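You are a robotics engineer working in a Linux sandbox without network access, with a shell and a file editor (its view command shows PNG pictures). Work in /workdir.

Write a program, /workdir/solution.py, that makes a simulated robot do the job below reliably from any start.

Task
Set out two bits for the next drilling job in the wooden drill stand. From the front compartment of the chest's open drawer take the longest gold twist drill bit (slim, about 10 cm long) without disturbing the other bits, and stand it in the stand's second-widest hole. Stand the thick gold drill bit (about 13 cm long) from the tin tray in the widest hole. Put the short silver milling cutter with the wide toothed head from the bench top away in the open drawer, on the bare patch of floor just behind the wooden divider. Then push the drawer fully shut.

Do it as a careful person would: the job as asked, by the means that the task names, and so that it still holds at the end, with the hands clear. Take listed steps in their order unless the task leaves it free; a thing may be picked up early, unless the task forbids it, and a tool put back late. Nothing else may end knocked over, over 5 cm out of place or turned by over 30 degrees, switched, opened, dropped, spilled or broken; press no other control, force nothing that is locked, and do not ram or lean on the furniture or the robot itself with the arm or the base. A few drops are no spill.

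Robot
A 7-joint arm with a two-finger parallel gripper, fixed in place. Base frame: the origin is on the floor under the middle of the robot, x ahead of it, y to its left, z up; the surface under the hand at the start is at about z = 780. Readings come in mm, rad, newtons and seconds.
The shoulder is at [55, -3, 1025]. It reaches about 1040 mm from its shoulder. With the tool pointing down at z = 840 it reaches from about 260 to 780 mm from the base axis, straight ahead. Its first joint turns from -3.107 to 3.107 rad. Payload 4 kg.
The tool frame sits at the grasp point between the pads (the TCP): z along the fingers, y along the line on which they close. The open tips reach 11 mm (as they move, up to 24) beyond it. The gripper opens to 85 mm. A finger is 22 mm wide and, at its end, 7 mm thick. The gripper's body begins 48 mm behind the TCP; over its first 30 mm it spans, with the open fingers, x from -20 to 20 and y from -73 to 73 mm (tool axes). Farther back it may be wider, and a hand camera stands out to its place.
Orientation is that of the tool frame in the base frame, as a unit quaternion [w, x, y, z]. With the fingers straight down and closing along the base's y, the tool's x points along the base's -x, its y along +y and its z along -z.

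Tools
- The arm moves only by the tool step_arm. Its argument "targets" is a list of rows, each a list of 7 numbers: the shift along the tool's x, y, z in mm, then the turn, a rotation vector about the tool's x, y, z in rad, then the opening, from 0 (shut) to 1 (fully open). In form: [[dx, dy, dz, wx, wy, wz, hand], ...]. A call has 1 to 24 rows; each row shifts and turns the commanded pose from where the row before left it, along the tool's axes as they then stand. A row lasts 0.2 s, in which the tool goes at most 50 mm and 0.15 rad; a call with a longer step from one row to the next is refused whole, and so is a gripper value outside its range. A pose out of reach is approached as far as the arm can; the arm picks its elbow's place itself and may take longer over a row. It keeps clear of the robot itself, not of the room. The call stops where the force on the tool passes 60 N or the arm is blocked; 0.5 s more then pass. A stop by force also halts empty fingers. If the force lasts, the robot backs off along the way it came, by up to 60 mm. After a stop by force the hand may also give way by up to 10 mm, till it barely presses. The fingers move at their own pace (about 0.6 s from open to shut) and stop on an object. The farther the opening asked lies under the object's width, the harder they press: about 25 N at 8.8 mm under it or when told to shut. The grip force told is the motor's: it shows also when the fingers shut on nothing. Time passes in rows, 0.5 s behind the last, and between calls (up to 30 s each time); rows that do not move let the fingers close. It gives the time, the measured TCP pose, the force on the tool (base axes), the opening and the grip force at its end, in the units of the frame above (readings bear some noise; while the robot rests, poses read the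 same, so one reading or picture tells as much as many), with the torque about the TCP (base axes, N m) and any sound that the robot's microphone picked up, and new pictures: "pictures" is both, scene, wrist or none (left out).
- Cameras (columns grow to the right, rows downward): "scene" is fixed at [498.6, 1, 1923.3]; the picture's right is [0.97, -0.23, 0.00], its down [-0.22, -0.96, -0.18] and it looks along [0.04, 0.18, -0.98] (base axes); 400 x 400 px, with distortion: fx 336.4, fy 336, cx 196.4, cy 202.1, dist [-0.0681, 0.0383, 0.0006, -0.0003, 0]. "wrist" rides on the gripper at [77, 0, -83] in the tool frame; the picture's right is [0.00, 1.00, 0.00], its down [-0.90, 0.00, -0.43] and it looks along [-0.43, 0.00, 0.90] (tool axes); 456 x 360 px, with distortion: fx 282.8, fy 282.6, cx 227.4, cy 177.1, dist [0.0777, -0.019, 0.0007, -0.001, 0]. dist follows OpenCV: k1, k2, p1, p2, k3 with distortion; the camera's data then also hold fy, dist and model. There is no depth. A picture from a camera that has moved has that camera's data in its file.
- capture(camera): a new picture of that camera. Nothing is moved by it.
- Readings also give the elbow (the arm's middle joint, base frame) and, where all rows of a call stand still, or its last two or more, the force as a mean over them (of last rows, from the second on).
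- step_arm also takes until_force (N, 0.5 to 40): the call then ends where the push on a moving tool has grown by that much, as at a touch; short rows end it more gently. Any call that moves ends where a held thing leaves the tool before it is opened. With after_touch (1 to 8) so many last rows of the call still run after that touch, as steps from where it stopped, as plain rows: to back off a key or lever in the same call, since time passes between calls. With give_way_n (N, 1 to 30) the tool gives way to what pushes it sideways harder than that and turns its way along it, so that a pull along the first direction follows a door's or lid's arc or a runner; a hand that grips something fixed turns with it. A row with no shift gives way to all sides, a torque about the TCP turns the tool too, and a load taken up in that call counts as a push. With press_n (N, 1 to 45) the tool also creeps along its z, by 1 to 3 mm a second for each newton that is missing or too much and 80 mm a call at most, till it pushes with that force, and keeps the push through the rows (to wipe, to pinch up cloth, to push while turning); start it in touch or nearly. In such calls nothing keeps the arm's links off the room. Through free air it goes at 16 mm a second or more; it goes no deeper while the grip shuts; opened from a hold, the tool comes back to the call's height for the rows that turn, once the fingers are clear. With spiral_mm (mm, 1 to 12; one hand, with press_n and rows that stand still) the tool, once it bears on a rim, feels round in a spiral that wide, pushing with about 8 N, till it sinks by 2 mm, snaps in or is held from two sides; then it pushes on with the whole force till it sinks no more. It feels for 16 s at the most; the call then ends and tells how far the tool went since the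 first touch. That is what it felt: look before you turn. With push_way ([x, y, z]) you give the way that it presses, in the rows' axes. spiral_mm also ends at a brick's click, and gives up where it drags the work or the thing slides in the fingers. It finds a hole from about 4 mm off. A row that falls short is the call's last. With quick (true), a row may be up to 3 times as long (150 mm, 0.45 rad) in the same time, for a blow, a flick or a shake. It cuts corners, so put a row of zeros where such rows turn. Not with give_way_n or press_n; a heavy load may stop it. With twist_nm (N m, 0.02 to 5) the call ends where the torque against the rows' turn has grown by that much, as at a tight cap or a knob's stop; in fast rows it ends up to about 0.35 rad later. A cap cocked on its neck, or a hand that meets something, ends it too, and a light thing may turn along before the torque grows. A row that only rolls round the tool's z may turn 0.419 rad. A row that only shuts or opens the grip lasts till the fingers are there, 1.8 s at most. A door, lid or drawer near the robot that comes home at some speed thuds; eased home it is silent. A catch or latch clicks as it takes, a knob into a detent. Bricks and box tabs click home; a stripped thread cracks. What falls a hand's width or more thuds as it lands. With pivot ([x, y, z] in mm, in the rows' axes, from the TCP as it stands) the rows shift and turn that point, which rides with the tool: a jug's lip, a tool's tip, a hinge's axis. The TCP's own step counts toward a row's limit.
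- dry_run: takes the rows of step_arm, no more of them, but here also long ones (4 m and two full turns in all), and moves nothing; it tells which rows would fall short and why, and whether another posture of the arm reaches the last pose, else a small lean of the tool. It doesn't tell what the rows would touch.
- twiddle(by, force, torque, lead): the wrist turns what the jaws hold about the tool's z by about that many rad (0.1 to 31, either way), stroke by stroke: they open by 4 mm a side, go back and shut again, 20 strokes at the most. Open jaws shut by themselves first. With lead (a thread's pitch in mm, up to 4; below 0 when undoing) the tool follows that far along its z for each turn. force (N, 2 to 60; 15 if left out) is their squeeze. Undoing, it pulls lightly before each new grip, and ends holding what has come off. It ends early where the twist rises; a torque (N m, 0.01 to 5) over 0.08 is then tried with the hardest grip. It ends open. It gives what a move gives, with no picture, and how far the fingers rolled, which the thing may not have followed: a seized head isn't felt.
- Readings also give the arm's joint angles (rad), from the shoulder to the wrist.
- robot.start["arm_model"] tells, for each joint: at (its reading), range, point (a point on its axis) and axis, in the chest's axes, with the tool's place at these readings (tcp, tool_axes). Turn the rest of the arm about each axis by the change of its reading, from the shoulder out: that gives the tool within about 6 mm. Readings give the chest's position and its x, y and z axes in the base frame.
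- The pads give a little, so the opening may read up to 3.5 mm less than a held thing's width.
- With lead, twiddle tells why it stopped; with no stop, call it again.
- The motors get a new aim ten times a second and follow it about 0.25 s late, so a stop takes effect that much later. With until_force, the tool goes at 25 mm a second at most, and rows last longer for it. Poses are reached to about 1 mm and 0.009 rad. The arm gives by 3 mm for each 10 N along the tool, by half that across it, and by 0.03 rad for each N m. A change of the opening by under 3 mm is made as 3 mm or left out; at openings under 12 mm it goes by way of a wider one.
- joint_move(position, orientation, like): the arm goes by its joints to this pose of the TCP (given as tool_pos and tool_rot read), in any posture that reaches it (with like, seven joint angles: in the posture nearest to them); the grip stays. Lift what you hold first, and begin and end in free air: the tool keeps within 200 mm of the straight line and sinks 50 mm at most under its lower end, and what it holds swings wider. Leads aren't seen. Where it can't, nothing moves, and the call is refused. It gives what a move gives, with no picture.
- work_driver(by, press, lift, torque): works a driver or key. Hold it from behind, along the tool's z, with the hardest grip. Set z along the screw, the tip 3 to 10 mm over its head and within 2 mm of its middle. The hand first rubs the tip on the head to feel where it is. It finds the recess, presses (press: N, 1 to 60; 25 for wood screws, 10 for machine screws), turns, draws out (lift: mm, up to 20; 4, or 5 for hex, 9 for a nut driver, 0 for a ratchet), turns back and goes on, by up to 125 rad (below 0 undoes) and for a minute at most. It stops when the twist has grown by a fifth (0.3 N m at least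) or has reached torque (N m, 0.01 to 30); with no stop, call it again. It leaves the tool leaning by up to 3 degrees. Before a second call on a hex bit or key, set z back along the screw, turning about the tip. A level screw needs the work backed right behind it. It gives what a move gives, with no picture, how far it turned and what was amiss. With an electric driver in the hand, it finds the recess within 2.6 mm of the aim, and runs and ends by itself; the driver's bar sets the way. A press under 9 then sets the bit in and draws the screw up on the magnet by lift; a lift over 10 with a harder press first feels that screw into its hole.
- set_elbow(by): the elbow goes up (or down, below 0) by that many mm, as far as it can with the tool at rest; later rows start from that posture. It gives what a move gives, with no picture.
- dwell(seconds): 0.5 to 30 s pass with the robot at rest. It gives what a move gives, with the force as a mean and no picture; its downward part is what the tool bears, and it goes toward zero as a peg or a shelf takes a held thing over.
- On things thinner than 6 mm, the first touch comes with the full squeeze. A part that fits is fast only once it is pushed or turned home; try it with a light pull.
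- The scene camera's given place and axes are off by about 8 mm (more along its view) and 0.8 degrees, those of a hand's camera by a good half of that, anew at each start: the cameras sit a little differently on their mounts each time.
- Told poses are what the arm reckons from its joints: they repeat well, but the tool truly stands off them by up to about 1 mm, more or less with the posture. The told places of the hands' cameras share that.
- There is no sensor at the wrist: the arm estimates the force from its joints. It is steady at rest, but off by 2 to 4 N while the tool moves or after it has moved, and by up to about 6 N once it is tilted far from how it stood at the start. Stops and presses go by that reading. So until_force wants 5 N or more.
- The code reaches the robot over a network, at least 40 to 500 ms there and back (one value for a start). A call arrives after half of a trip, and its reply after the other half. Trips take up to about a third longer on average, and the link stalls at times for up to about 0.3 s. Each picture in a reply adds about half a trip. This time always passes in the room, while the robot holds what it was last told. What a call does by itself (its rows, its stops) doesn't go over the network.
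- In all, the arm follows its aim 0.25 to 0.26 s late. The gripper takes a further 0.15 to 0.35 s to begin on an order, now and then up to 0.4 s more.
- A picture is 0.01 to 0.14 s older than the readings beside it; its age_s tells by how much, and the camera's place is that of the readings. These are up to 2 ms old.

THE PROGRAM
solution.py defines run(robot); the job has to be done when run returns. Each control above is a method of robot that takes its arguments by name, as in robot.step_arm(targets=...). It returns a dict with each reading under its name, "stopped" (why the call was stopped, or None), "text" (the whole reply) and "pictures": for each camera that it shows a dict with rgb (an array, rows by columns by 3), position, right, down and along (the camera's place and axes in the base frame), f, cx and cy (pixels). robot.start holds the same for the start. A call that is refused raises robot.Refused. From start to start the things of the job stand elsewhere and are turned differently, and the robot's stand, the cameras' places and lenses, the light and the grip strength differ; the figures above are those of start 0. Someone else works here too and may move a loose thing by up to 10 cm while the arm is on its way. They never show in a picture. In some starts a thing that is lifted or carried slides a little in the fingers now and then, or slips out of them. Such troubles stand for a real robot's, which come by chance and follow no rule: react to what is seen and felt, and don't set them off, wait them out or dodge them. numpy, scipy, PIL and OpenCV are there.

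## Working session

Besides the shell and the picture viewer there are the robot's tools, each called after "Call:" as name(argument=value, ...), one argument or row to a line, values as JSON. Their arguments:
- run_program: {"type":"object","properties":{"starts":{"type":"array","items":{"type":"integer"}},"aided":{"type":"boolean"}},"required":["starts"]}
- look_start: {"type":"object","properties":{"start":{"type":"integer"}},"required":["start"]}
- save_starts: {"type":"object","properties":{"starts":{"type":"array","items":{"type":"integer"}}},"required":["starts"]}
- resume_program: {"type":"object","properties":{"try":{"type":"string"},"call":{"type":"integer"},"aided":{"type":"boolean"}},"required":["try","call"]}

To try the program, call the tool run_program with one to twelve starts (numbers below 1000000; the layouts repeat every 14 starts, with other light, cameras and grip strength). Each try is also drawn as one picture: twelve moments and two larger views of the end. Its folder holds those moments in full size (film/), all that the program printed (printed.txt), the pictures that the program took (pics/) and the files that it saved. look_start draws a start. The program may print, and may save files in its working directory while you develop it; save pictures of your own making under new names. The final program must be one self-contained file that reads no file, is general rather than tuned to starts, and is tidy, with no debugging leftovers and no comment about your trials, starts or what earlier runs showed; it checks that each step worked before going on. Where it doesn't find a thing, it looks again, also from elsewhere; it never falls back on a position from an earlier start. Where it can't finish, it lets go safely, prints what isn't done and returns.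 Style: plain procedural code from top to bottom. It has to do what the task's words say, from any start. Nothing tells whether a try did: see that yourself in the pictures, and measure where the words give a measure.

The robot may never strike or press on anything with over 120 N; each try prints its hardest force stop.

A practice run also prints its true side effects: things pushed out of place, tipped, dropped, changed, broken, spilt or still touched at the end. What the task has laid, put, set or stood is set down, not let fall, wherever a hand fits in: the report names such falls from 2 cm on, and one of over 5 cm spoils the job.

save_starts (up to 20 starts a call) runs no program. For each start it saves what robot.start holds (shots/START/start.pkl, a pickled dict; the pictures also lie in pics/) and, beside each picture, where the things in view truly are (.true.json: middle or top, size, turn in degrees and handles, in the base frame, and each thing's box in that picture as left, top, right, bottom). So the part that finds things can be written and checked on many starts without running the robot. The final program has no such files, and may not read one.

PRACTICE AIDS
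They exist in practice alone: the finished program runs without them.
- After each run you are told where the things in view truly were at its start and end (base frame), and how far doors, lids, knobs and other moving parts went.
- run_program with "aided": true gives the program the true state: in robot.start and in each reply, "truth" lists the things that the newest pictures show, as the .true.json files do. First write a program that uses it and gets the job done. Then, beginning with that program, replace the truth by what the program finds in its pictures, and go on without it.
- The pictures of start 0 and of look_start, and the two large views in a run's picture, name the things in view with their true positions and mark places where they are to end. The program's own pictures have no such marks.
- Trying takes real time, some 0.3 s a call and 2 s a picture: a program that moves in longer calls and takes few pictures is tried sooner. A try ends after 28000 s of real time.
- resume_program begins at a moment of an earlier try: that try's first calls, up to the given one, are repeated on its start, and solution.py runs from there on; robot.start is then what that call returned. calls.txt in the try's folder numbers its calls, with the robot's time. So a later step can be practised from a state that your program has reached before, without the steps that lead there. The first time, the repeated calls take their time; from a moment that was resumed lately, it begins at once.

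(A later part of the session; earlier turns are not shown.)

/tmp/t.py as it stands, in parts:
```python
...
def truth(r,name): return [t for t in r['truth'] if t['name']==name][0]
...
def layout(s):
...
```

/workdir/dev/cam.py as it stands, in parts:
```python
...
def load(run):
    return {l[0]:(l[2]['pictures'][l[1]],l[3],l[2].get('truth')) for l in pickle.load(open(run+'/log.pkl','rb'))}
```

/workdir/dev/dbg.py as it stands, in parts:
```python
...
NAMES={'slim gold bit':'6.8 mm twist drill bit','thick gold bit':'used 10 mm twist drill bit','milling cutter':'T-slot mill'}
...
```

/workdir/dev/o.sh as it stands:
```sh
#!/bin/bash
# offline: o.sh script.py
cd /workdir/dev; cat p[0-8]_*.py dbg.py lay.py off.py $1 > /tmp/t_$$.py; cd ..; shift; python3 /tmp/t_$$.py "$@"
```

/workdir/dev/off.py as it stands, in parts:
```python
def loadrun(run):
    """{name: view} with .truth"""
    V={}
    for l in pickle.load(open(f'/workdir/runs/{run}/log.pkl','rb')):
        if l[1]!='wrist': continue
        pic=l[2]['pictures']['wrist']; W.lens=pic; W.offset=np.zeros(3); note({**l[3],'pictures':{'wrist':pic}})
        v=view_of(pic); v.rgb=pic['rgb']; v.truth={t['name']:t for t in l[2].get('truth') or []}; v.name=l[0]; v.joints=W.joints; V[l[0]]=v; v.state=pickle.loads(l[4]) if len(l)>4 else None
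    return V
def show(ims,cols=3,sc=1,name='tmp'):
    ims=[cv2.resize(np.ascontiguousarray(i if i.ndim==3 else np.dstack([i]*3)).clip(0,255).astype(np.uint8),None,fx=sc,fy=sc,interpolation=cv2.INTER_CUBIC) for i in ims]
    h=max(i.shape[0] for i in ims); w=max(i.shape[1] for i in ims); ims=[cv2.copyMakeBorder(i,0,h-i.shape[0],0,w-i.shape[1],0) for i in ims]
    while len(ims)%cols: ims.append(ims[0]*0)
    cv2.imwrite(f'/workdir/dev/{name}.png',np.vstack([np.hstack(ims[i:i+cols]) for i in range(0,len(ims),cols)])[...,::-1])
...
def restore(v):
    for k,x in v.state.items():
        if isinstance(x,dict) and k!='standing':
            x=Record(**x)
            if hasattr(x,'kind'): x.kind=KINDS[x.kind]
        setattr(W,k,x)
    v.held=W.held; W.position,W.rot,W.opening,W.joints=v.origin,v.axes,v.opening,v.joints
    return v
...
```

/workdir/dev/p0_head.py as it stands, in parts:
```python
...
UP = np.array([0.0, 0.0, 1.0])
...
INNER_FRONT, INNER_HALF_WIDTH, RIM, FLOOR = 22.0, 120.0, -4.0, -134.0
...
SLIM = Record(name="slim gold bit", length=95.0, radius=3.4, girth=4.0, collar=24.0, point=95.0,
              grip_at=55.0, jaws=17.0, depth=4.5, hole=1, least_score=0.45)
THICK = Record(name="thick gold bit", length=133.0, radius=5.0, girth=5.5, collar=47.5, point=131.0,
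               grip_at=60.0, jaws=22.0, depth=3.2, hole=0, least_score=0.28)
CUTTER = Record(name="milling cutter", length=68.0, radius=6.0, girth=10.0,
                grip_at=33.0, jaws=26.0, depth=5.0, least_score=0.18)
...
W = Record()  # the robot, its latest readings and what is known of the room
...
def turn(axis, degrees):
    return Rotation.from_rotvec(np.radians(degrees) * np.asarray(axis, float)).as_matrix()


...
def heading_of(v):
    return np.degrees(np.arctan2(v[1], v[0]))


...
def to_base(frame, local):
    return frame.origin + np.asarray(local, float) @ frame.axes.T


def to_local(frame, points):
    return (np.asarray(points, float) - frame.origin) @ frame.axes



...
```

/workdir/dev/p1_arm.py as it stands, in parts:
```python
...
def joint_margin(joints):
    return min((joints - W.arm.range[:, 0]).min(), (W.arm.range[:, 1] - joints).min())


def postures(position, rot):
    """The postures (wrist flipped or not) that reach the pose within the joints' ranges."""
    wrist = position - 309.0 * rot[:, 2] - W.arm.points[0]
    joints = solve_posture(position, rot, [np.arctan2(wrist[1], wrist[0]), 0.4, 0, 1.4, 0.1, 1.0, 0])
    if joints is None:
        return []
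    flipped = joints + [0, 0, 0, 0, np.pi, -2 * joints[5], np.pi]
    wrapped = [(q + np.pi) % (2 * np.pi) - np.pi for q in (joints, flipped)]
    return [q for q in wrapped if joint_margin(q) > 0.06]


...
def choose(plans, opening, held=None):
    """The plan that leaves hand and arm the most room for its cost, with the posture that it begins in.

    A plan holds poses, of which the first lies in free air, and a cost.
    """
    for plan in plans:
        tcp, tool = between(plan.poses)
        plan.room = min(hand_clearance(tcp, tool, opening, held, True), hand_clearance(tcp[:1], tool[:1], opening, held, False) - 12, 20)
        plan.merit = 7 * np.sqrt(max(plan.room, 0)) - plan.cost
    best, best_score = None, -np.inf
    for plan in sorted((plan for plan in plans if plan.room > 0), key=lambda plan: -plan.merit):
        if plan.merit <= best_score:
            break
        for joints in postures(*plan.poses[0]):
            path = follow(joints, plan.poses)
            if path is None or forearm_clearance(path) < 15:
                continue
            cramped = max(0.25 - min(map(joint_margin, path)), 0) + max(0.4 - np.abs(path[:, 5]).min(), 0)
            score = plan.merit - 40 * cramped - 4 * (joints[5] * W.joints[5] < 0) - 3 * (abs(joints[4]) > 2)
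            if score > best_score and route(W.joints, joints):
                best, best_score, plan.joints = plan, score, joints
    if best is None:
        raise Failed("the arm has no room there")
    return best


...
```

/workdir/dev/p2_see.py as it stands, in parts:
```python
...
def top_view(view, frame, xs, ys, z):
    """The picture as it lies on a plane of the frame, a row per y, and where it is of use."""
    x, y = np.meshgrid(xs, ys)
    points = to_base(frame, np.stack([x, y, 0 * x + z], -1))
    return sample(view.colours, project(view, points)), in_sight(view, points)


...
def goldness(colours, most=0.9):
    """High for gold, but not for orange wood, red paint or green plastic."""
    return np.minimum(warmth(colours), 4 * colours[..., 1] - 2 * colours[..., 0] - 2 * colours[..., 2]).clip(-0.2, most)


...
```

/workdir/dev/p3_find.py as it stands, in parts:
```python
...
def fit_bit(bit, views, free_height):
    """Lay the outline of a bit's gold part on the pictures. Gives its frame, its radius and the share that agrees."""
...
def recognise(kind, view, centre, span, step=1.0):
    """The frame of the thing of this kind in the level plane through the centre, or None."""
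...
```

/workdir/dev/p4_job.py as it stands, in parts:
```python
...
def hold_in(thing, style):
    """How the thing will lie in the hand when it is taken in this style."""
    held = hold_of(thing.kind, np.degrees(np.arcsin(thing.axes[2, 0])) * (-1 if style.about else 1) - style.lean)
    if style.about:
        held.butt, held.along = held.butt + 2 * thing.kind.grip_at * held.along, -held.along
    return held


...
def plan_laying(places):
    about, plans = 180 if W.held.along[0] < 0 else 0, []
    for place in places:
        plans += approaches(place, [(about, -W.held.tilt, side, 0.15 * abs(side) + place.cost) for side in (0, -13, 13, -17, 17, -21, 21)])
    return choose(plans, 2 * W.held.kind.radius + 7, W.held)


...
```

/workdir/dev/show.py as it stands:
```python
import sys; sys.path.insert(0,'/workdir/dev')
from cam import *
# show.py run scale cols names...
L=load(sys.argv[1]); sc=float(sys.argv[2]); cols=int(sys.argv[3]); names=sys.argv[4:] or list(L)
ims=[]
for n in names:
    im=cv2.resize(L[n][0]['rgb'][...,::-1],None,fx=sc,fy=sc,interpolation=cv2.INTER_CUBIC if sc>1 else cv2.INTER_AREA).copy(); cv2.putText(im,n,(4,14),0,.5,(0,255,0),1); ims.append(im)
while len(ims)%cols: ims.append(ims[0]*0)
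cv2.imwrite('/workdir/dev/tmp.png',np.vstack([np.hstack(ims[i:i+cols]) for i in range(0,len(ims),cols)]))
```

```bash
cd /workdir/dev; cat lay.py; cat > t4.py <<'E'
import time
V=loadrun('022_start0'); v=restore(list(V.values())[-1]); print(v.name, W.joints, W.drawer.out, W.drawer.origin)
W.opening=12
c=Record(kind=CUTTER,origin=np.array([339.15,143.53,788]),axes=turn(UP,v.truth['T-slot mill']['yaw']))
for about in (0,180):
  for lean in (0,-6,-12,-20):
    for j in ([0.84,0.14,0,2.04,-2.75,-1.07,-1.99],[0.5,0.14,0,2.04,0,1.07,0]):
        W.joints=np.array(j); W.held=hold_in(c,Record(about=about,lean=lean))
        patch=to_base(W.drawer,(195,-35,FLOOR+8))
        try:
            p=plan_laying([Record(kind=CUTTER, origin=patch, axes=W.drawer.axes @ turn(UP, heading + veer), cost=0.1 * abs(veer)) for heading in (90, -90) for veer in (0, -25, 25)])
            st=p.style; print(about,lean,j[5],(st.lean,st.side,st.unlean),st.shift[:2],round(heading_of(p.poses[-1][1][:,0])),round(p.room),p.joints.round(1))
        except Failed as e: print(about,lean,j[5],e)
E
./o.sh dev/t4.py 2>&1 | tail -30 || true; ./o.sh t4.py
```

```text
import json,glob
class RR: Refused=Exception
def layout(s):
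    r=RR(); r.start=pickle.load(open(f'/workdir/shots/{s}/start.pkl','rb')); begin(r); T={}
    for f in glob.glob(f'/workdir/runs/004_start{s}/log.pkl'):
        for l in pickle.load(open(f,'rb'))[:3]: T.update({t['name']:t for t in l[2]['truth']})
    for c in('wrist','scene'):
        tr=json.load(open(f'/workdir/shots/{s}/pics/000_{c}.true.json')); tr=tr if isinstance(tr,list) else tr.get('things',tr)
        T.update({t['name']:t for t in tr})
    W.drawer=Record(origin=np.array(T['drill drawer']['centre'])+[-164,0,88.],axes=np.eye(3),out=232.)
    for n,d in(('10 mm hole of the drill stand',60),('8 mm hole of the drill stand',30)):
        if n in T: R=turn(UP,T[n]['yaw']); W.stand=Record(origin=np.array(T[n]['top'])-d*R[:,0]+30*UP,axes=R)
    return T
cat: dev/t4.py: No such file or directory
35_take [ 1.03  0.45  0.24  2.26 -2.67 -0.56 -2.16] 233.5 [ 474.87  199.15 1139.  ]Traceback (most recent call last):
  File "/tmp/t_4173.py", line 1421, in <module>
    p=plan_laying([Record(kind=CUTTER, origin=patch, axes=W.drawer.axes @ turn(UP, heading + veer), cost=0.1 * abs(veer)) for heading in (90, -90) for veer in (0, -25, 25)])
  File "/tmp/t_4173.py", line 1117, in plan_laying
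    return choose(plans, 2 * W.held.kind.radius + 7, W.held)
  File "/tmp/t_4173.py", line 273, in choose
    for joints in postures(*plan.poses[0]):
                  ~~~~~~~~^^^^^^^^^^^^^^^^
  File "/tmp/t_4173.py", line 148, in postures
    wrist = position - 309.0 * rot[:, 2] - W.arm.points[0]
                                           ^^^^^
AttributeError: 'types.SimpleNamespace' object has no attribute 'arm'
```

View /workdir/start0/pics/000_scene.png

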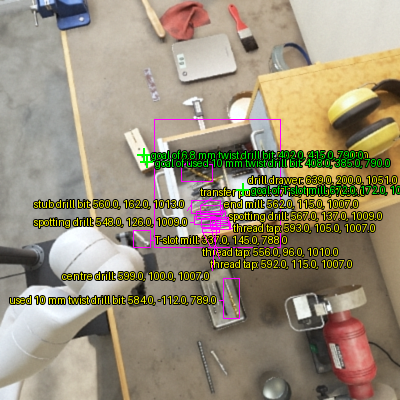

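```bash
cd /workdir/dev; sed -i '1a layout(0)' t4.py; time ./o.sh t4.py
```

```text
35_take [ 1.03  0.45  0.24  2.26 -2.67 -0.56 -2.16] 233.5 [ 474.87  199.15 1139.  ]
0 0 -1.07 the arm has no room there
0 0 1.07 (np.float64(-0.0), -21, 0) [-70.     0.05] 90 5 [0.4 0.4 0.  1.  0.1 1.4 1.2]
0 -6 -1.07 the arm has no room there
0 -6 1.07 (np.float64(-6.0), -21, 0) [-70.     0.05] 88 4 [0.4 0.4 0.  1.  0.2 1.5 1.1]
0 -12 -1.07 the arm has no room there
0 -12 1.07 (np.float64(-12.0), -17, 0) [-70.     0.05] 111 5 [0.4 0.4 0.  1.  0.2 1.5 1.6]
0 -20 -1.07 the arm has no room there
0 -20 1.07 (np.float64(-20.0), -13, 0) [-70.     0.05] 110 5 [0.5 0.5 0.  0.9 0.4 1.6 1.5]
180 0 -1.07 the arm has no room there
180 0 1.07 (np.float64(0.0), -21, 0) [-70.     0.05] 90 5 [0.4 0.4 0.  1.  0.1 1.4 1.2]
180 -6 -1.07 the arm has no room there
180 -6 1.07 (np.float64(-6.0), -17, 0) [-70.     0.05] 113 6 [0.3 0.4 0.  0.9 0.1 1.5 1.7]
180 -12 -1.07 the arm has no room there
180 -12 1.07 (np.float64(-12.0), -17, 0) [-70.     0.05] 111 5 [0.4 0.4 0.  1.  0.2 1.5 1.6]
180 -20 -1.07 the arm has no room there
180 -20 1.07 (np.float64(-20.0), -13, 0) [-70.     0.05] 110 5 [0.5 0.5 0.  0.9 0.4 1.6 1.5]
real	1m18.103s
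user	1m18.183s
sys	0m0.104s
```

```bash
cd /workdir/dev; python3 - <<'E'
s=open('p1_arm.py').read()
s=s.replace("""    return [q for q in wrapped if joint_margin(q) > 0.06]
""","""    return [q for q in wrapped if joint_margin(q) > 0.06 and (q[5] > 0 or abs(q[4]) < 2)]
""")
s=s.replace("score = plan.merit - 40 * cramped - 4 * (joints[5] * W.joints[5] < 0) - 3 * (abs(joints[4]) > 2)","score = plan.merit - 40 * cramped - 5 * (joints[5] < 0) - 3 * (abs(joints[4]) > 2)")
open('p1_arm.py','w').write(s)
E
cat t_st.py; time ./o.sh t_st.py; ./build.sh p0_head.py p1_arm.py p2_see.py p3_find.py p4_job.py dbg.py
```

```text
import time
for s in range(14):
    T=layout(s); W.joints=np.array([1.428, 0.377, -0.452, 2.196, 1.119, 1.227, -2.541]); out=[]
    for kind,st in ((SLIM,{3:57,4:46}),(THICK,{3:57,4:46,1:65})):
        W.standing=st; W.held=hold_of(kind,12,3); W.opening=2*kind.radius; t=time.time()
        try: p=plan_standing(); out.append((p.heading,p.lean,round(p.room),p.joints.round(1),round(time.time()-t,1)))
        except Failed as e: out.append(e)
    print(s,W.stand.origin,round(heading_of(W.stand.axes[:,0])),W.drawer.origin[:2],*out)
0 [395.25 444.23 820.  ] -77 [475. 200.] (-5, 15.0, 14, array([ 1.5,  0.8,  0. ,  1.9,  1.4,  1.4, -2.6]), 0.9) (10, -15.0, 7, array([ 1.5,  0.6,  0. ,  2.2, -1.4, -1.3,  0.2]), 1.6)
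1 [361.95 501.04 820.  ] 53 [475. 250.] (-15, 15.0, 14, array([ 1.6,  1. ,  0. ,  1.2,  1.3,  1.6, -2.3]), 1.1) (-20, 15.0, 4, array([ 1.5,  1.1,  0. ,  0.9,  1.2,  1.7, -2.1]), 0.8)
2 [373.47 458.36 820.  ] 128 [475. 200.] (-20, 15.0, 14, array([ 1.6,  1. ,  0. ,  1.3,  1.2,  1.7, -2.3]), 1.0) (5, 15.0, 9, array([ 1.7,  0.8,  0. ,  1.7,  1.4,  1.4, -2.5]), 1.0)
3 [380. 500. 820.] -90 [475. 250.] (-15, 15.0, 14, array([ 1.6,  0.9,  0. ,  1.5,  1.3,  1.6, -2.4]), 0.5) (15, -15.0, 10, array([ 1.5,  0.7,  0. ,  2.2, -1.4, -1.3,  0.3]), 1.3)
4 [380.78 459.34 820.  ] 173 [475. 200.] (-20, 15.0, 14, array([ 1.6,  1. ,  0. ,  1.4,  1.2,  1.7, -2.4]), 0.7) (-5, 15.0, 12, array([ 1.7,  0.8,  0. ,  1.7,  1.3,  1.5, -2.5]), 0.8)
5 [396.23 508.25 820.  ] 167 [475. 250.] (5, 15.0, 14, array([ 1.6,  0.8,  0. ,  1.7,  1.5,  1.4, -2.5]), 0.9) (-15, -15.0, 12, array([ 1.6,  1. ,  0. ,  1.2,  1.2,  1.7, -2.3]), 0.4)
6 [389.45 412.28 820.  ] 169 [475. 150.] (-25, 15.0, 14, array([ 1.6,  0.9,  0. ,  1.4,  1.1,  1.7, -2.4]), 1.4) (-10, 15.0, 12, array([ 1.7,  0.8,  0. ,  1.7,  1.2,  1.5, -2.6]), 0.8)
7 [368. 380. 820.] -90 [475. 150.] (-20, 15.0, 13, array([ 1.6,  0.8,  0. ,  1.8,  1.2,  1.6, -2.6]), 0.9) (-5, -15.0, 7, array([ 1.6,  0.7,  0. ,  2.2, -1.8, -1.4,  0.3]), 1.7)
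8 [443.98 399.   820.  ] -150 [525. 150.] (-30, 15.0, 13, array([ 1.4,  0.9,  0. ,  1.5,  1.2,  1.7, -2.4]), 0.8) (-20, 15.0, 8, array([ 1.5,  0.8,  0. ,  1.7,  1.2,  1.6, -2.6]), 2.1)
9 [389.23 499.31 820.  ] 73 [475. 250.] (-15, -15.0, 14, array([ 1.5,  1. ,  0. ,  1.2,  1.3,  1.6, -2.2]), 1.2) (-20, 15.0, 9, array([ 1.5,  1.2,  0. ,  0.9,  1.3,  1.7, -2.1]), 0.9)
10 [380. 350. 820.] -90 [475. 100.] (-25, -15.0, 14, array([ 1.5,  0.8,  0. ,  1.8, -2. , -1.6,  0.5]), 0.8) (-10, -15.0, 5, array([ 1.6,  0.7,  0. ,  2.2, -1.8, -1.4,  0.3]), 1.7)
11 [430. 400. 820.] -90 [525. 150.] (-20, 15.0, 13, array([ 1.4,  0.8,  0. ,  1.7,  1.3,  1.5, -2.6]), 1.0) (0, -15.0, 8, array([ 1.4,  0.7,  0. ,  2.2, -1.5, -1.3,  0.3]), 1.6)
12 [445.79 415.46 820.  ] 80 [525. 150.] (-30, -15.0, 14, array([ 1.4,  1. ,  0. ,  1.2,  1.2,  1.7, -2.3]), 0.4) (-25, 15.0, 10, array([ 1.4,  1. ,  0. ,  1.1,  1.2,  1.7, -2.2]), 0.5)
13 [420.38 488.27 820.  ] 63 [525. 250.] (-25, -15.0, 14, array([ 1.4,  1.1,  0. ,  0.9,  1.2,  1.7, -2.1]), 0.9) (-25, 15.0, 7, array([ 1.4,  1.2,  0. ,  0.7,  1.3,  1.8, -2. ]), 0.6)
1360 ../solution.py
real	0m28.625s
user	0m28.691s
sys	0m0.080s
```

Call:
run_program(
  starts=[0],
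  aided=true,
)

```text
start 0: the program ran to its end; ended at 303 s after 166 calls; force stops 0; side effects: none; picture: runs/023_start0/film.png
truly, at the start (base frame, mm): 6.8 mm twist drill bit middle [556.0, 261.0, 1015.0], turned -42.0 degrees; 8 mm hole of the drill stand top [402.0, 415.0, 790.0], turned -77.0 degrees; used 10 mm twist drill bit middle [584.0, -112.0, 789.0], turned -84.0 degrees; 10 mm hole of the drill stand top [408.0, 385.0, 790.0], turned -77.0 degrees; T-slot mill middle [337.0, 145.0, 788.0], turned -55.0 degrees; drill drawer back compartment top [672.0, 172.0, 1005.0], turned -90.0 degrees; drill drawer middle [639.0, 200.0, 1051.0], slid to 232.0 (shut 0.0, open 285.0); thread tap middle [556.0, 96.0, 1010.0], turned -4.0 degrees; spotting drill middle [548.0, 126.0, 1009.0], turned 4.0 degrees; end mill middle [562.0, 115.0, 1007.0], turned 8.0 degrees; spotting drill middle [567.0, 137.0, 1009.0], turned -1.0 degrees; stub drill bit middle [560.0, 162.0, 1013.0], turned 7.0 degrees; thread tap middle [593.0, 105.0, 1007.0], turned 9.0 degrees; transfer punch middle [571.0, 151.0, 1006.0], turned -171.0 degrees; thread tap middle [592.0, 115.0, 1007.0], turned 9.0 degrees; centre drill middle [599.0, 100.0, 1007.0], turned 5.0 degrees
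truly, at the end (base frame, mm): drill drawer middle [871.0, 200.0, 1051.0], slid to 0.0 (shut 0.0, open 285.0); hand tool drawer middle [871.0, 200.0, 1198.0], slid to 0.0 (shut 0.0, open 285.0); centre punch middle [600.0, 70.0, 785.0], turned -22.0 degrees; ear defenders middle [900.0, 200.0, 1346.0], turned -75.0 degrees; odds and ends drawer middle [869.0, 200.0, 874.0], slid to 0.0 (shut 0.0, open 285.0); drill stand middle [396.0, 439.0, 800.0], turned -77.0 degrees; 4 mm twist drill bit middle [536.0, -90.0, 786.0], turned -87.0 degrees
truly, parts that move: drill drawer slides from 0 (shut) to 285 (open) mm: 232 at the start, -0 to 232 on the way, 0 at the end; left eye shield turns from 0 (shut) to 95 (open) degrees: -0 at the start, -0 to -0 on the way, -0 at the end; left tool rest slides from 0 (shut) to 14 (open) mm: 0 at the start, 0 to 0 on the way, 0 at the end; left tool rest knob turns from 0 (shut) to 90 (open) degrees: 0 at the start, 0 to 0 on the way, 0 at the end; hand tool drawer slides from 0 (shut) to 285 (open) mm: 0 at the start, 0 to 0 on the way, 0 at the end; odds and ends drawer slides from 0 (shut) to 285 (open) mm: 0 at the start, 0 to 0 on the way, 0 at the end
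  296 STOP stopped in row 5: the force on the tool changed by as much as was asked; the commanded pose now lies on the row's line, as far along as the tool got
  296 pushed 242.0 True [226.61  -0.72 -24.3 ] [-1.6 -2.1  2.2] [ 1.    0.34  0.64  1.79  1.23  0.26 -1.58]
```

```bash
cd /workdir; grep -v "STOP.*asked" runs/023_start0/debug.txt | sed 's/np.float64//g;s/array//g' | tail -24; python3 -c "
import pickle
L=pickle.load(open('runs/023_start0/log.pkl','rb'))
for l in L[34:]:
    t={x['name']:x for x in l[2]['truth']}
    m=t.get('T-slot mill'); d=t.get('drill drawer')
    print(l[0], m and (m['centre'],m['yaw'],m.get('tilt')), d and d['centre'])
"
```

```text
  203 over 0 [-0.29  0.02  3.84]
  207 entered [-0.85  2.27 -0.02] [ 0.16 -1.88 -6.97] None
  209 depth 0.0 30.27 [ 1.8 -3.1  3. ]
  217 stands 20 1.0
  226 recognise milling cutter 0.32 [338.56 144.64 788.  ]
  228 plan {'about': 0, 'lean': 0, 'side': 0, 'shift': ([0., 0., 0.]), 'unlean': 0, 'cost': (0.0)} 20 [ 0.48  0.1   0.    2.    0.    1.03 -1.42]
  231 recognise milling cutter 0.28 [337.18 144.93 788.  ]
  238 touched [ 0.63  0.35 -4.17]
  241 grip [ 0.63  0.45 -3.77] 11.6
  244 lay {'about': 0, 'lean': (-0.0), 'side': -21, 'shift': ([-70.  ,   0.18,   0.  ]), 'unlean': 0, 'cost': (3.851800941414711)} 5 [0.37 0.35 0.   1.01 0.13 1.44 1.21] 89.85
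  258 laid [-0.12  0.27 -1.  ]
  272 push (0, 55, 62) 15.26 [ 1.18 -0.16  0.    2.17  1.1   1.02 -1.75] [[ 1.18 -0.16  0.    2.17  1.1   1.02 -1.75]
 [ 0.95 -0.09  0.    2.11  1.14  0.83 -1.65]
 [ 0.82 -0.02  0.    2.07  1.21  0.71 -1.65]
 [ 0.72  0.06  0.    2.01  1.29  0.62 -1.67]
 [ 0.64  0.15  0.    1.94  1.37  0.55 -1.7 ]
 [ 0.57  0.23  0.    1.85  1.43  0.49 -1.72]
 [ 0.51  0.32  0.    1.76  1.48  0.45 -1.73]]
  278 pushed 5 False [  1.53   0.71 -23.84] [-5.1 -3.1  0.8] [ 1.35 -0.1   0.37  2.12  1.17  0.87 -1.67]
  282 pushed 60 False [ 59.25   0.91 -24.03] [-6.5 -0.8  0.1] [ 1.25 -0.01  0.46  2.07  1.25  0.69 -1.67]
  286 pushed 120 False [119.75   0.92 -24.16] [-7.3  0.8  1.7] [ 1.15  0.11  0.53  1.99  1.28  0.51 -1.65]
  290 pushed 180 False [179.85   0.54 -24.15] [-5.3  1.8 -1.5] [ 1.1   0.24  0.64  1.89  1.27  0.34 -1.62]
  294 pushed 219.0 False [218.59   0.71 -24.22] [-6.6  1.9  0.6] [ 1.02  0.32  0.65  1.81  1.25  0.27 -1.61]
  296 pushed 242.0 True [226.61  -0.72 -24.3 ] [-1.6 -2.1  2.2] [ 1.    0.34  0.64  1.79  1.23  0.26 -1.58]
34_take ([337.0, 145.0, 788.0], -55.0, 4) [639.0, 200.0, 1051.0]
35_take ([337.0, 145.0, 788.0], -55.0, 4) [639.0, 200.0, 1051.0]
36_lay ([599.0, 166.0, 1181.0], 91.0, 21) [639.0, 200.0, 1051.0]
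37_lay ([668.0, 166.0, 1016.0], 91.0, 21) [639.0, 200.0, 1051.0]
38_lay ([669.0, 165.0, 1013.0], 91.0, 23) [639.0, 200.0, 1051.0]
39_drawer_view ([669.0, 165.0, 1013.0], 91.0, 23) [639.0, 200.0, 1051.0]
40_shut_drawer ([678.0, 165.0, 1014.0], 91.0, 22) [647.0, 200.0, 1051.0]
41_shut_drawer ([735.0, 165.0, 1014.0], 91.0, 23) [704.0, 200.0, 1051.0]
42_shut_drawer ([795.0, 165.0, 1014.0], 91.0, 24) [765.0, 200.0, 1051.0]
43_shut_drawer ([854.0, 165.0, 1014.0], 92.0, 27) [824.0, 200.0, 1051.0]
44_shut_drawer ([892.0, 165.0, 1014.0], 92.0, 29) [863.0, 200.0, 1051.0]
45_shut_drawer ([901.0, 165.0, 1014.0], 92.0, 25) [871.0, 200.0, 1051.0]
46_shut_drawer ([901.0, 165.0, 1014.0], 92.0, 25) [871.0, 200.0, 1051.0]
47_shut_drawer ([901.0, 165.0, 1014.0], 92.0, 25) [871.0, 200.0, 1051.0]
```

View /workdir/runs/023_start0/film.png

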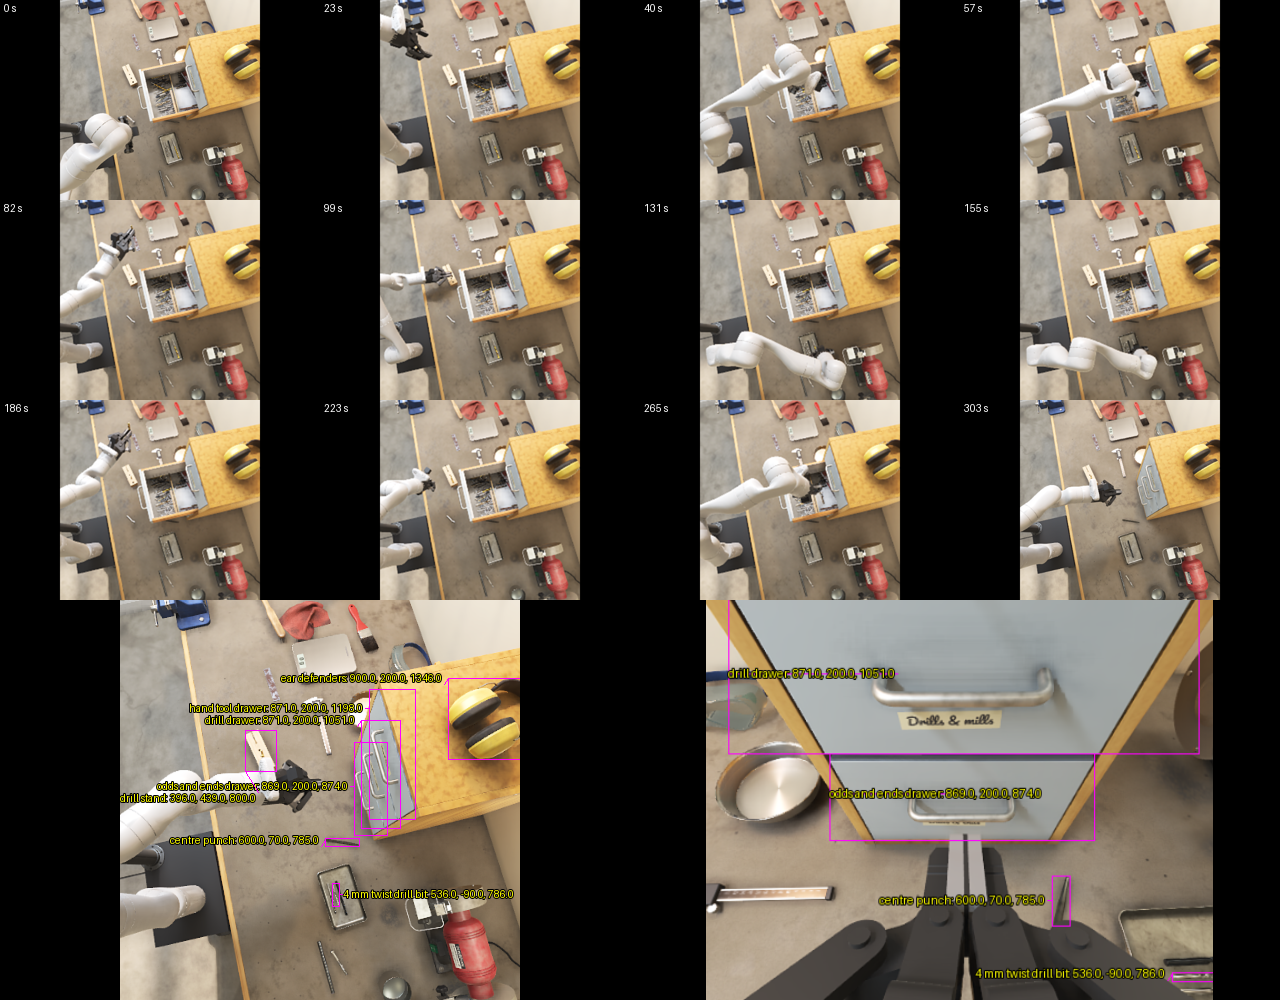

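```bash
cd /workdir; python3 dev/show.py runs/023_start0 1 3 33_take 35_take 36_lay 37_lay 38_lay 39_drawer_view 40_shut_drawer 45_shut_drawer 46_shut_drawer; ls runs/023_start0/pics | head -3; python3 - <<'E'
import pickle
L=pickle.load(open('runs/023_start0/log.pkl','rb')); print([l[0] for l in L])
E
```

```text
000_scene.json
000_scene.png
000_wrist.json
['00_bench_view', '01_bench_view', '02_bench_view', '03_drawer_view', '04_drawer_view', '05_take', '06_side_views', '07_side_views', '08_side_views', '09_side_views', '10_side_views', '11_side_views', '12_take', '13_view_stand', '14_hover', '15_hover', '16_hover', '17_stand_bit', '18_stand_bit', '19_take', '20_side_views', '21_side_views', '22_side_views', '23_side_views', '24_side_views', '25_side_views', '26_take', '27_view_stand', '28_hover', '29_hover', '30_hover', '31_stand_bit', '32_stand_bit', '33_low_view', '34_take', '35_take', '36_lay', '37_lay', '38_lay', '39_drawer_view', '40_shut_drawer', '41_shut_drawer', '42_shut_drawer', '43_shut_drawer', '44_shut_drawer', '45_shut_drawer', '46_shut_drawer', '47_shut_drawer']Traceback (most recent call last):
  File "/workdir/dev/show.py", line 7, in <module>
    im=cv2.resize(L[n][0]['rgb'][...,::-1],None,fx=sc,fy=sc,interpolation=cv2.INTER_CUBIC if sc>1 else cv2.INTER_AREA).copy(); cv2.putText(im,n,(4,14),0,.5,(0,255,0),1); ims.append(im)
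                  ~^^^
KeyError: '33_take'
```

View /workdir/dev/tmp.png

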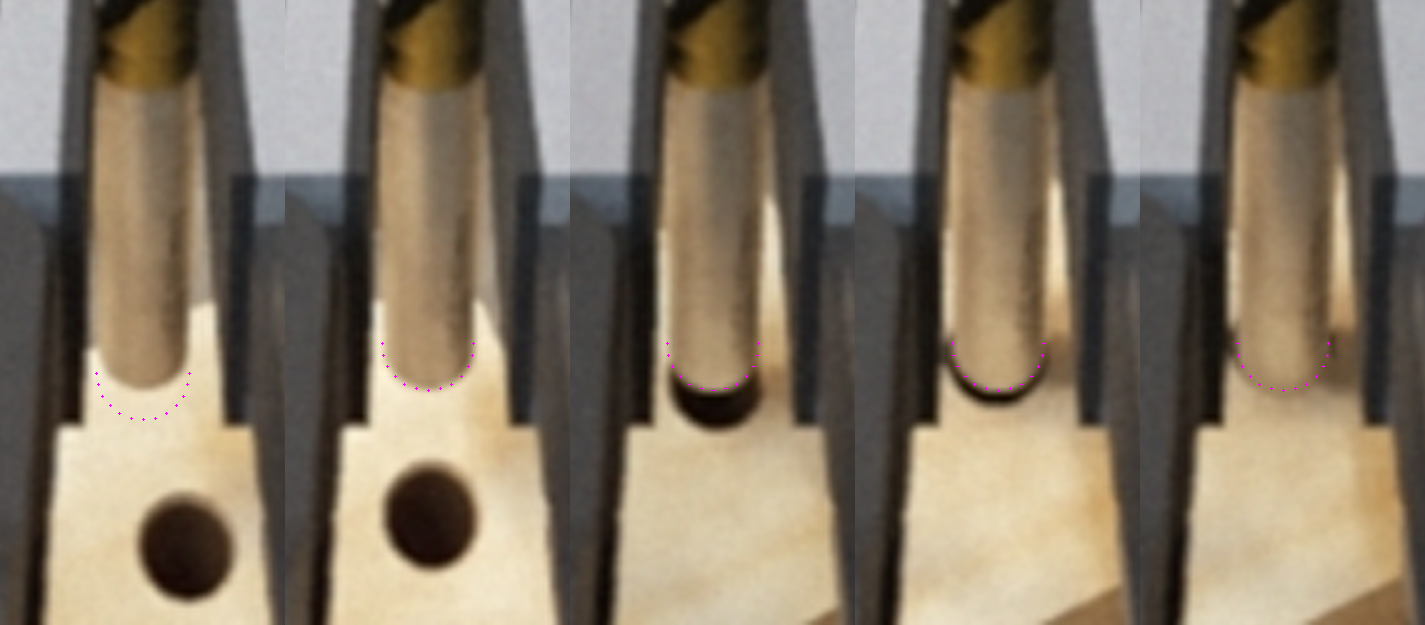

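```bash
cd /workdir; python3 dev/show.py runs/023_start0 1 3 34_take 35_take 36_lay 37_lay 38_lay 39_drawer_view 40_shut_drawer 45_shut_drawer 46_shut_drawer
```

```text
(no output)
```

View /workdir/dev/tmp.png

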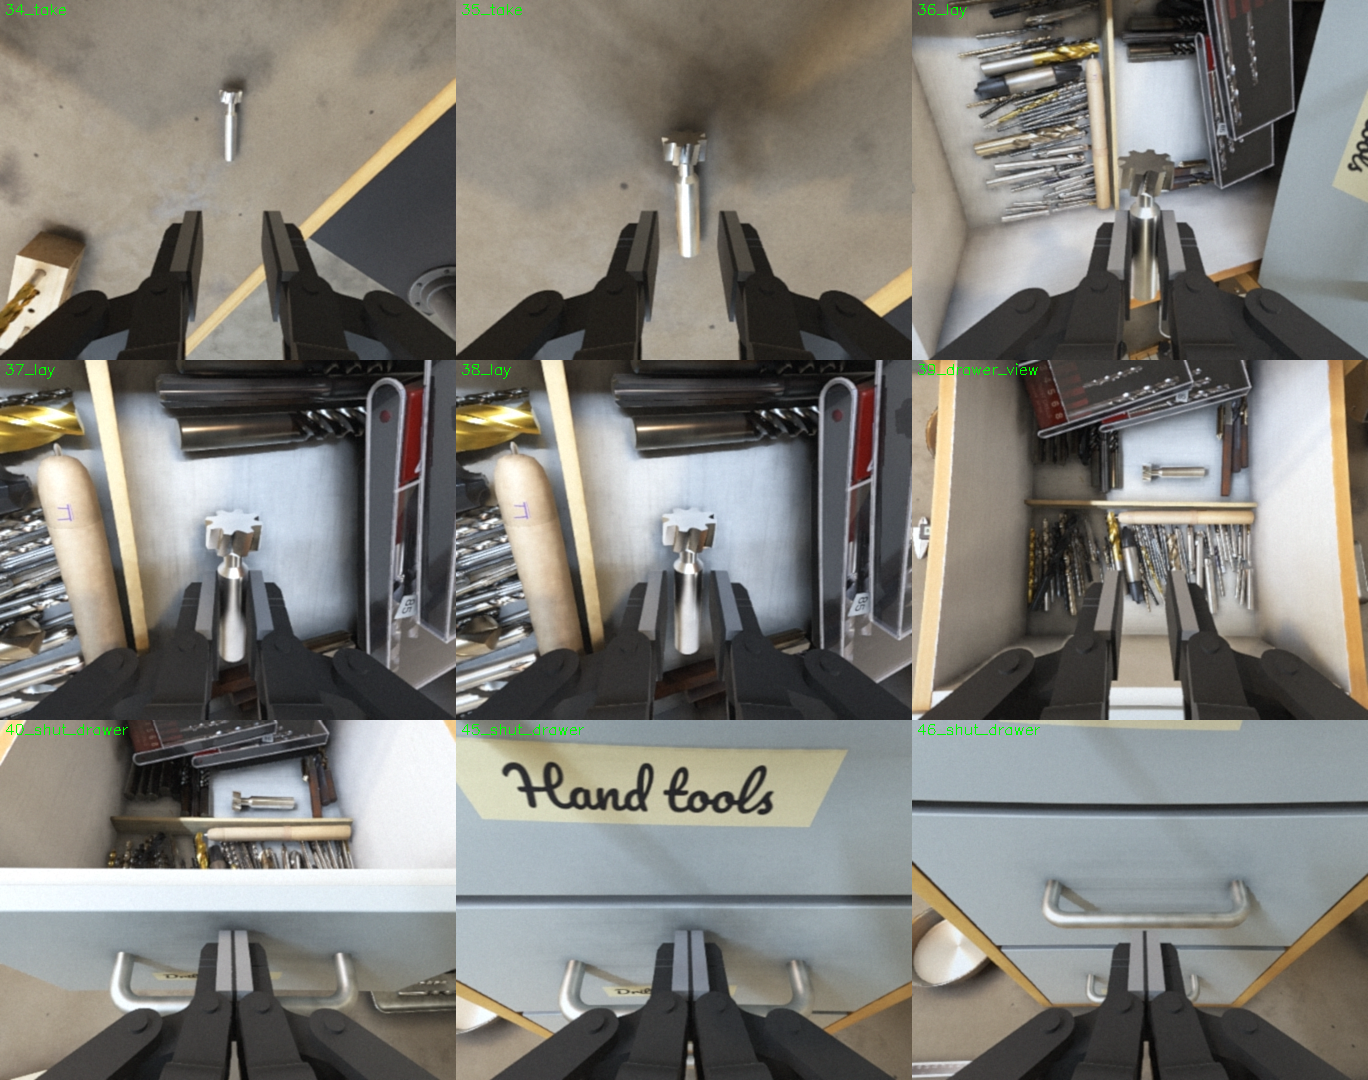

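```bash
cd /workdir; for r in 020 021 022 023; do grep -E " (fit|true|recognise|grip|touched|patch) " runs/${r}_start0/debug.txt | head -18 | cut -c1-90; echo; done | head -70; tail -12 runs/023_start0/calls.txt | cut -c1-220; python3 - <<'E'
import pickle
L=pickle.load(open('runs/023_start0/log.pkl','rb')); print(L[45][3].keys()); print(L[45][3]['text'][:700])
E
```

```text
   32 patch 160.0 -35.0 48.0
   32 recognise slim gold bit 0.63 [ 559.11  260.02 1015.  ]
   40 recognise slim gold bit 0.61 [ 557.7   259.95 1015.  ]
   47 fit 0 [ 557.65  260.34 1013.55] -41.4 4.3 4.2 0.71
   53 fit 1 [ 557.93  260.   1013.85] -41.5 1.9 4.06 0.58
   59 fit 2 [ 556.81  261.26 1013.09] -41.7 3.5 3.77 0.59
   59 true [556.0, 261.0, 1015.0] -42.0
   65 grip [-0.24  0.61  0.27] 6.8
  115 recognise thick gold bit 0.33 [ 593.4  -160.41  787.  ]
  134 recognise thick gold bit 0.64 [ 590.31 -159.73  787.  ]
  141 fit 0 [ 590.42 -160.37  787.1 ] 96.0 0.9 4.62 0.75
  147 fit 1 [ 590.17 -160.17  788.31] 96.1 0.3 4.63 0.66
  153 fit 2 [ 590.39 -160.57  787.45] 96.1 -0.2 4.78 0.62
  153 true [584.0, -112.0, 789.0] -84.0
  158 touched [-0.2   0.14 -1.02]
  160 grip [-0.1   0.24 -0.62] 10.0

   32 patch 159.0 -35.0 48.0
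   32 recognise slim gold bit 0.65 [ 558.35  260.85 1015.  ]
   39 recognise slim gold bit 0.62 [ 558.42  259.44 1015.  ]
   46 fit 0 [ 557.36  260.66 1013.12] -41.5 4.0 4.32 0.68
   52 fit 1 [ 558.03  260.13 1013.6 ] -41.6 1.5 4.14 0.52
   58 fit 2 [ 558.55  259.38 1015.05] -42.0 3.0 3.81 0.5
   58 true [556.0, 261.0, 1015.0] -42.0
   64 grip [ 0.53 -0.29  1.  ] 6.8
  114 recognise thick gold bit 0.35 [ 587.88 -111.81  787.  ]
  132 recognise thick gold bit 0.76 [ 584.37 -107.15  787.  ]
  139 fit 0 [ 584.78 -109.12  787.88] -83.8 0.4 4.6 0.75
  145 fit 1 [ 584.77 -108.84  787.63] -83.8 0.4 4.65 0.65
  151 fit 2 [ 584.82 -109.29  788.61] -84.0 0.3 4.6 0.65
  151 true [584.0, -112.0, 789.0] -84.0
  156 touched [ 0.45  0.34 -1.22]
  159 grip [ 0.15 -0.06 -0.72] 10.0
  231 recognise milling cutter 0.29 [338.56 143.97 788.  ]
  242 recognise milling cutter 0.27 [339.74 142.35 788.  ]

   33 patch 160.0 -36.0 47.0
   33 recognise slim gold bit 0.63 [ 558.7   260.58 1015.  ]
   40 recognise slim gold bit 0.63 [ 557.29  260.51 1015.  ]
   48 fit 0 [ 557.23  260.99 1013.52] -41.6 2.1 4.24 0.63
   55 fit 1 [ 557.37  260.32 1014.29] -41.4 2.4 4.02 0.53
   60 fit 2 [ 556.96  260.97 1013.91] -42.1 2.8 3.74 0.58
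   60 true [556.0, 261.0, 1015.0] -42.0
   68 grip [0.35 0.11 0.58] 6.8
  119 recognise thick gold bit 0.32 [ 592.98 -157.07  787.  ]
  138 recognise thick gold bit 0.73 [ 584.93 -111.15  787.  ]
  145 fit 0 [ 585.15 -113.41  787.34] -83.9 0.4 4.61 0.76
  151 fit 1 [ 585.3  -113.56  788.06] -83.9 -0.0 4.61 0.68
  157 fit 2 [ 585.15 -113.29  787.93] -83.9 0.1 4.68 0.63
  157 true [584.0, -112.0, 789.0] -84.0
  162 touched [ 0.63 -0.7  -1.17]
  165 grip [ 0.83 -0.3  -0.17] 10.0
  228 recognise milling cutter 0.29 [338.56 144.34 788.  ]
  240 recognise milling cutter 0.29 [339.15 143.53 788.  ]

   32 patch 160.0 -35.0 48.0
   32 recognise slim gold bit 0.62 [ 558.31  260.88 1015.  ]
   39 recognise slim gold bit 0.6 [ 557.64  260.13 1015.  ]
   46 fit 0 [ 557.53  260.26 1014.27] -41.4 3.8 4.19 0.6
   52 fit 1 [ 556.6   261.03 1013.18] -41.2 2.2 4.09 0.59
   57 fit 2 [ 557.06  261.04 1013.69] -42.1 2.1 3.8 0.42
   57 true [556.0, 261.0, 1015.0] -42.0
   64 grip [0.27 0.47 0.23] 6.8
  116 recognise thick gold bit 0.32 [ 592.98 -157.3   787.  ]
  133 recognise thick gold bit 0.74 [ 584.93 -111.38  787.  ]
  141 fit 0 [ 585.09 -113.44  787.59] -83.9 0.6 4.58 0.81
  148 fit 1 [ 585.17 -112.9   787.17] -84.0 0.5 4.61 0.72
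  153 fit 2 [ 585.13 -113.35  787.53] -83.9 -0.1 4.64 0.65
  153 true [584.0, -112.0, 789.0] -84.0
  158 touched [ 0.33 -0.24 -1.31]
155 286.4 s step_arm
156 287.5 s step_arm
157 290.5 s step_arm
158 291.6 s step_arm
159 293.8 s step_arm
160 294.9 s step_arm
161 296.5 s step_arm
162 297.6 s step_arm
163 299.2 s step_arm
164 300.3 s step_arm
165 301.5 s step_arm
166 302.7 s step_arm
dict_keys(['stopped', 'text', 'time', 'tool_pos', 'tool_rot', 'ft_force', 'mean force', 'wrist_torque', 'opening', 'gripper_force', 'joint angles', 'elbow', "joints allow a turn about the tool's z of", 'chest position', 'chest axes', 'truth'])
time: 297.6
tool_pos: [679.1, 198.2, 1126.3]
tool_rot: [0.002, 0.859, -0.001, 0.512]
ft_force: [-1.8, -2.3, 2.4]
mean force: [-1.79, -2.25, 2.34]
wrist_torque: [0.01, 0.35, -0.11]
opening: 0.0
gripper_force: 15.1
joint angles: [0.998, 0.335, 0.637, 1.791, 1.227, 0.255, -1.585]
elbow: [142.1, 116.1, 1420.9]
joints allow a turn about the tool's z of: [3.84, -4.712]
chest position: [-0.3, -0.2, 1024.8]
chest axes: [[1.0, 0.0, 0.0002], [0.0, 1.0, 0.0001], [-0.0002, -0.0001, 1.0]]
```

```bash
cd /workdir/dev; cat > t5.py <<'E'
layout(0)
for run in ('021_start0','022_start0','023_start0'):
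  V=loadrun(run)
  for n,v in V.items():
    if not n.endswith('take') or v.origin[2]>(1080 if v.origin[0]>500 and v.origin[1]>100 else 860): continue
    restore(v)
    kind=SLIM if v.origin[2]>1000 else THICK if v.origin[0]>500 else CUTTER
    t=v.truth[NAMES[kind.name]]
    th=Record(kind=kind,origin=np.array(t['centre'])+[1,-1,-1],axes=turn(UP,t['yaw']+1)@turn([0,1,0],-3 if kind is SLIM else 0))
    r=recognise(kind,v,th.origin,15,0.6)
    if r: print(run,n,'rec',to_local(r,t['centre']),heading_of(r.axes[:,0])-t['yaw'])
    if kind is not CUTTER:
        f,rad,share=fit_bit(th,[v],False); print('   fit',to_local(f,t['centre']),round(heading_of(f.axes[:,0])-t['yaw'],1),round(rad,2),round(share,2))
        th.origin=to_base(th,(0,25,0)); f,rad,share=fit_bit(th,[v],False); print('   off',round(share,2))
V=loadrun('023_start0'); v=restore(V['39_drawer_view']); print('after removal'); recognise(SLIM,v,to_base(W.drawer,(110,0,FLOOR+10)),140); recognise(THICK,v,to_base(W.drawer,(110,0,FLOOR+10)),140)
a=V['05_take'].truth; b=v.truth
for k in a:
    if k in b and a[k].get('centre') and abs(a[k]['centre'][1]-261)<70: print(k,a[k]['centre'],b[k]['centre'],a[k]['size'] if 'size' in a[k] else '')
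print(len(V['05_take'].truth), len(pickle.load(open('runs/023_start0/log.pkl','rb'))[5][2]['truth']))
E
./o.sh t5.py
```

```text
  246 recognise slim gold bit 0.75 [ 555.17  262.45 1014.  ]
  246    shank [(0.75, 1.33), (0.44, 0.68)]
021_start0 12_take rec [ 1.59 -0.53  1.  ] 7.105427357601002e-15
   fit [ 0.11 -0.5   1.07] 0.3 3.51 0.51
   off 0.31
  246 recognise thick gold bit 0.67 [ 585.16 -108.76  788.  ]
  246    shank [(0.67, 3.33), (0.76, 0.85)]
021_start0 26_take rec [ 3.1  -1.49  1.  ] -2.842170943040401e-14
   fit [-1.05 -1.11  1.  ] 0.0 4.58 0.58
   off 0.75
  246 recognise milling cutter 0.16 [348.04 132.85 787.  ]
  244 recognise slim gold bit 0.75 [ 556.06  261.65 1014.  ]
  244    shank [(0.75, 1.51), (0.47, 1.12)]
022_start0 12_take rec [ 0.39 -0.53  1.  ] 7.105427357601002e-15
   fit [-0.23 -0.34  1.07] 0.2 3.54 0.55
   off 0.31
  244 recognise thick gold bit 0.65 [ 585.22 -109.36  788.  ]
  244    shank [(0.65, 3.25), (0.75, 1.16)]
022_start0 26_take rec [ 2.5  -1.49  1.  ] -2.842170943040401e-14
   fit [-1.39 -1.07  1.  ] -0.0 4.54 0.64
   off 0.81
  244 recognise milling cutter 0.21 [348.04 132.85 787.  ]
022_start0 35_take rec [-16.41  -0.07   1.  ] 6.9999999999999645
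  303 recognise slim gold bit 0.76 [ 555.62  262.05 1014.  ]
  303    shank [(0.76, 1.37), (0.46, 1.01)]
023_start0 12_take rec [ 0.99 -0.53  1.  ] 7.105427357601002e-15
   fit [ 0.18 -0.4   1.07] 0.1 3.5 0.45
   off 0.31
  303 recognise thick gold bit 0.67 [ 585.16 -108.76  788.  ]
  303    shank [(0.67, 3.4), (0.74, 1.13)]
023_start0 26_take rec [ 3.1  -1.49  1.  ] -2.842170943040401e-14
   fit [-1.   -0.89  1.  ] 0.3 4.62 0.57
   off 0.83
  303 recognise milling cutter 0.28 [335.89 148.35 787.  ]
023_start0 35_take rec [ 3.42 -0.89  1.  ] -2.0000000000000213
after removal
  303 recognise slim gold bit 0.54 [ 556.9   312.25 1015.  ]
  303    shank [(0.54, 0.6), (0.43, 0.58)]
  303 recognise thick gold bit 0.32 [ 551.97  311.68 1015.  ]
  303    shank [(0.32, 0.6), (0.27, 0.82)]
6.8 mm twist drill bit [556.0, 261.0, 1015.0] [404.0, 410.0, 837.0] [95.0, 7.0, 7.0]
drill drawer [639.0, 200.0, 1051.0] [639.0, 200.0, 1051.0] 
corner rounding mill [568.0, 209.0, 1012.0] [568.0, 209.0, 1012.0] [84.0, 15.0, 15.0]
end mill [580.0, 225.0, 1010.0] [580.0, 225.0, 1010.0] [91.0, 10.0, 10.0]
3 mm twist drill bit [544.0, 195.0, 1009.0] [555.0, 233.0, 1006.0] [53.0, 3.0, 3.0]
13 16
```

```bash
cd /workdir/dev; cat > t5.py <<'E'
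layout(0)
V=loadrun('023_start0'); ims=[]
for n in ('03_drawer_view','04_drawer_view','05_take','39_drawer_view'):
    v=restore(V[n])
    if W.drawer is None or n<'05': restore(V['05_take']); v.held=None
    c,u=top_view(v,W.drawer,np.arange(20,170,0.33),np.arange(125,-30,-0.33),FLOOR+10)
    ims+=[(np.exp(c)-12)]; ims.append(goldness(c)*200+40)
show(ims[::2]+ims[1::2],4,0.8)
L=pickle.load(open('runs/023_start0/log.pkl','rb'))
for i in (5,12,39):
    print([(t['name'],t['centre'],t['size']) for t in L[i][2]['truth'] if 'centre' in t and t['centre'][1]>225 and t['centre'][2]>1000])
E
./o.sh t5.py
```

```text
[('6.8 mm twist drill bit', [556.0, 261.0, 1015.0], [95.0, 7.0, 7.0]), ('3 mm twist drill bit', [555.0, 233.0, 1006.0], [67.0, 3.0, 3.0]), ('3 mm twist drill bit', [567.0, 232.0, 1006.0], [66.0, 3.0, 3.0]), ('3.5 mm twist drill bit', [566.0, 250.0, 1007.0], [62.0, 4.0, 4.0])]
[('6.8 mm twist drill bit', [556.0, 261.0, 1015.0], [95.0, 7.0, 7.0]), ('3.5 mm twist drill bit', [566.0, 250.0, 1007.0], [62.0, 4.0, 4.0]), ('3.5 mm twist drill bit', [566.0, 265.0, 1007.0], [83.0, 4.0, 4.0]), ('3 mm twist drill bit', [576.0, 258.0, 1006.0], [55.0, 3.0, 3.0]), ('3 mm twist drill bit', [555.0, 233.0, 1006.0], [67.0, 3.0, 3.0]), ('3 mm twist drill bit', [567.0, 232.0, 1006.0], [66.0, 3.0, 3.0]), ('3.5 mm twist drill bit', [570.0, 269.0, 1007.0], [72.0, 4.0, 4.0]), ('2.5 mm twist drill bit', [579.0, 261.0, 1006.0], [62.0, 2.0, 3.0]), ('5.5 mm twist drill bit', [570.0, 278.0, 1008.0], [110.0, 6.0, 6.0])]
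[('3 mm twist drill bit', [555.0, 233.0, 1006.0], [67.0, 3.0, 3.0])]
```

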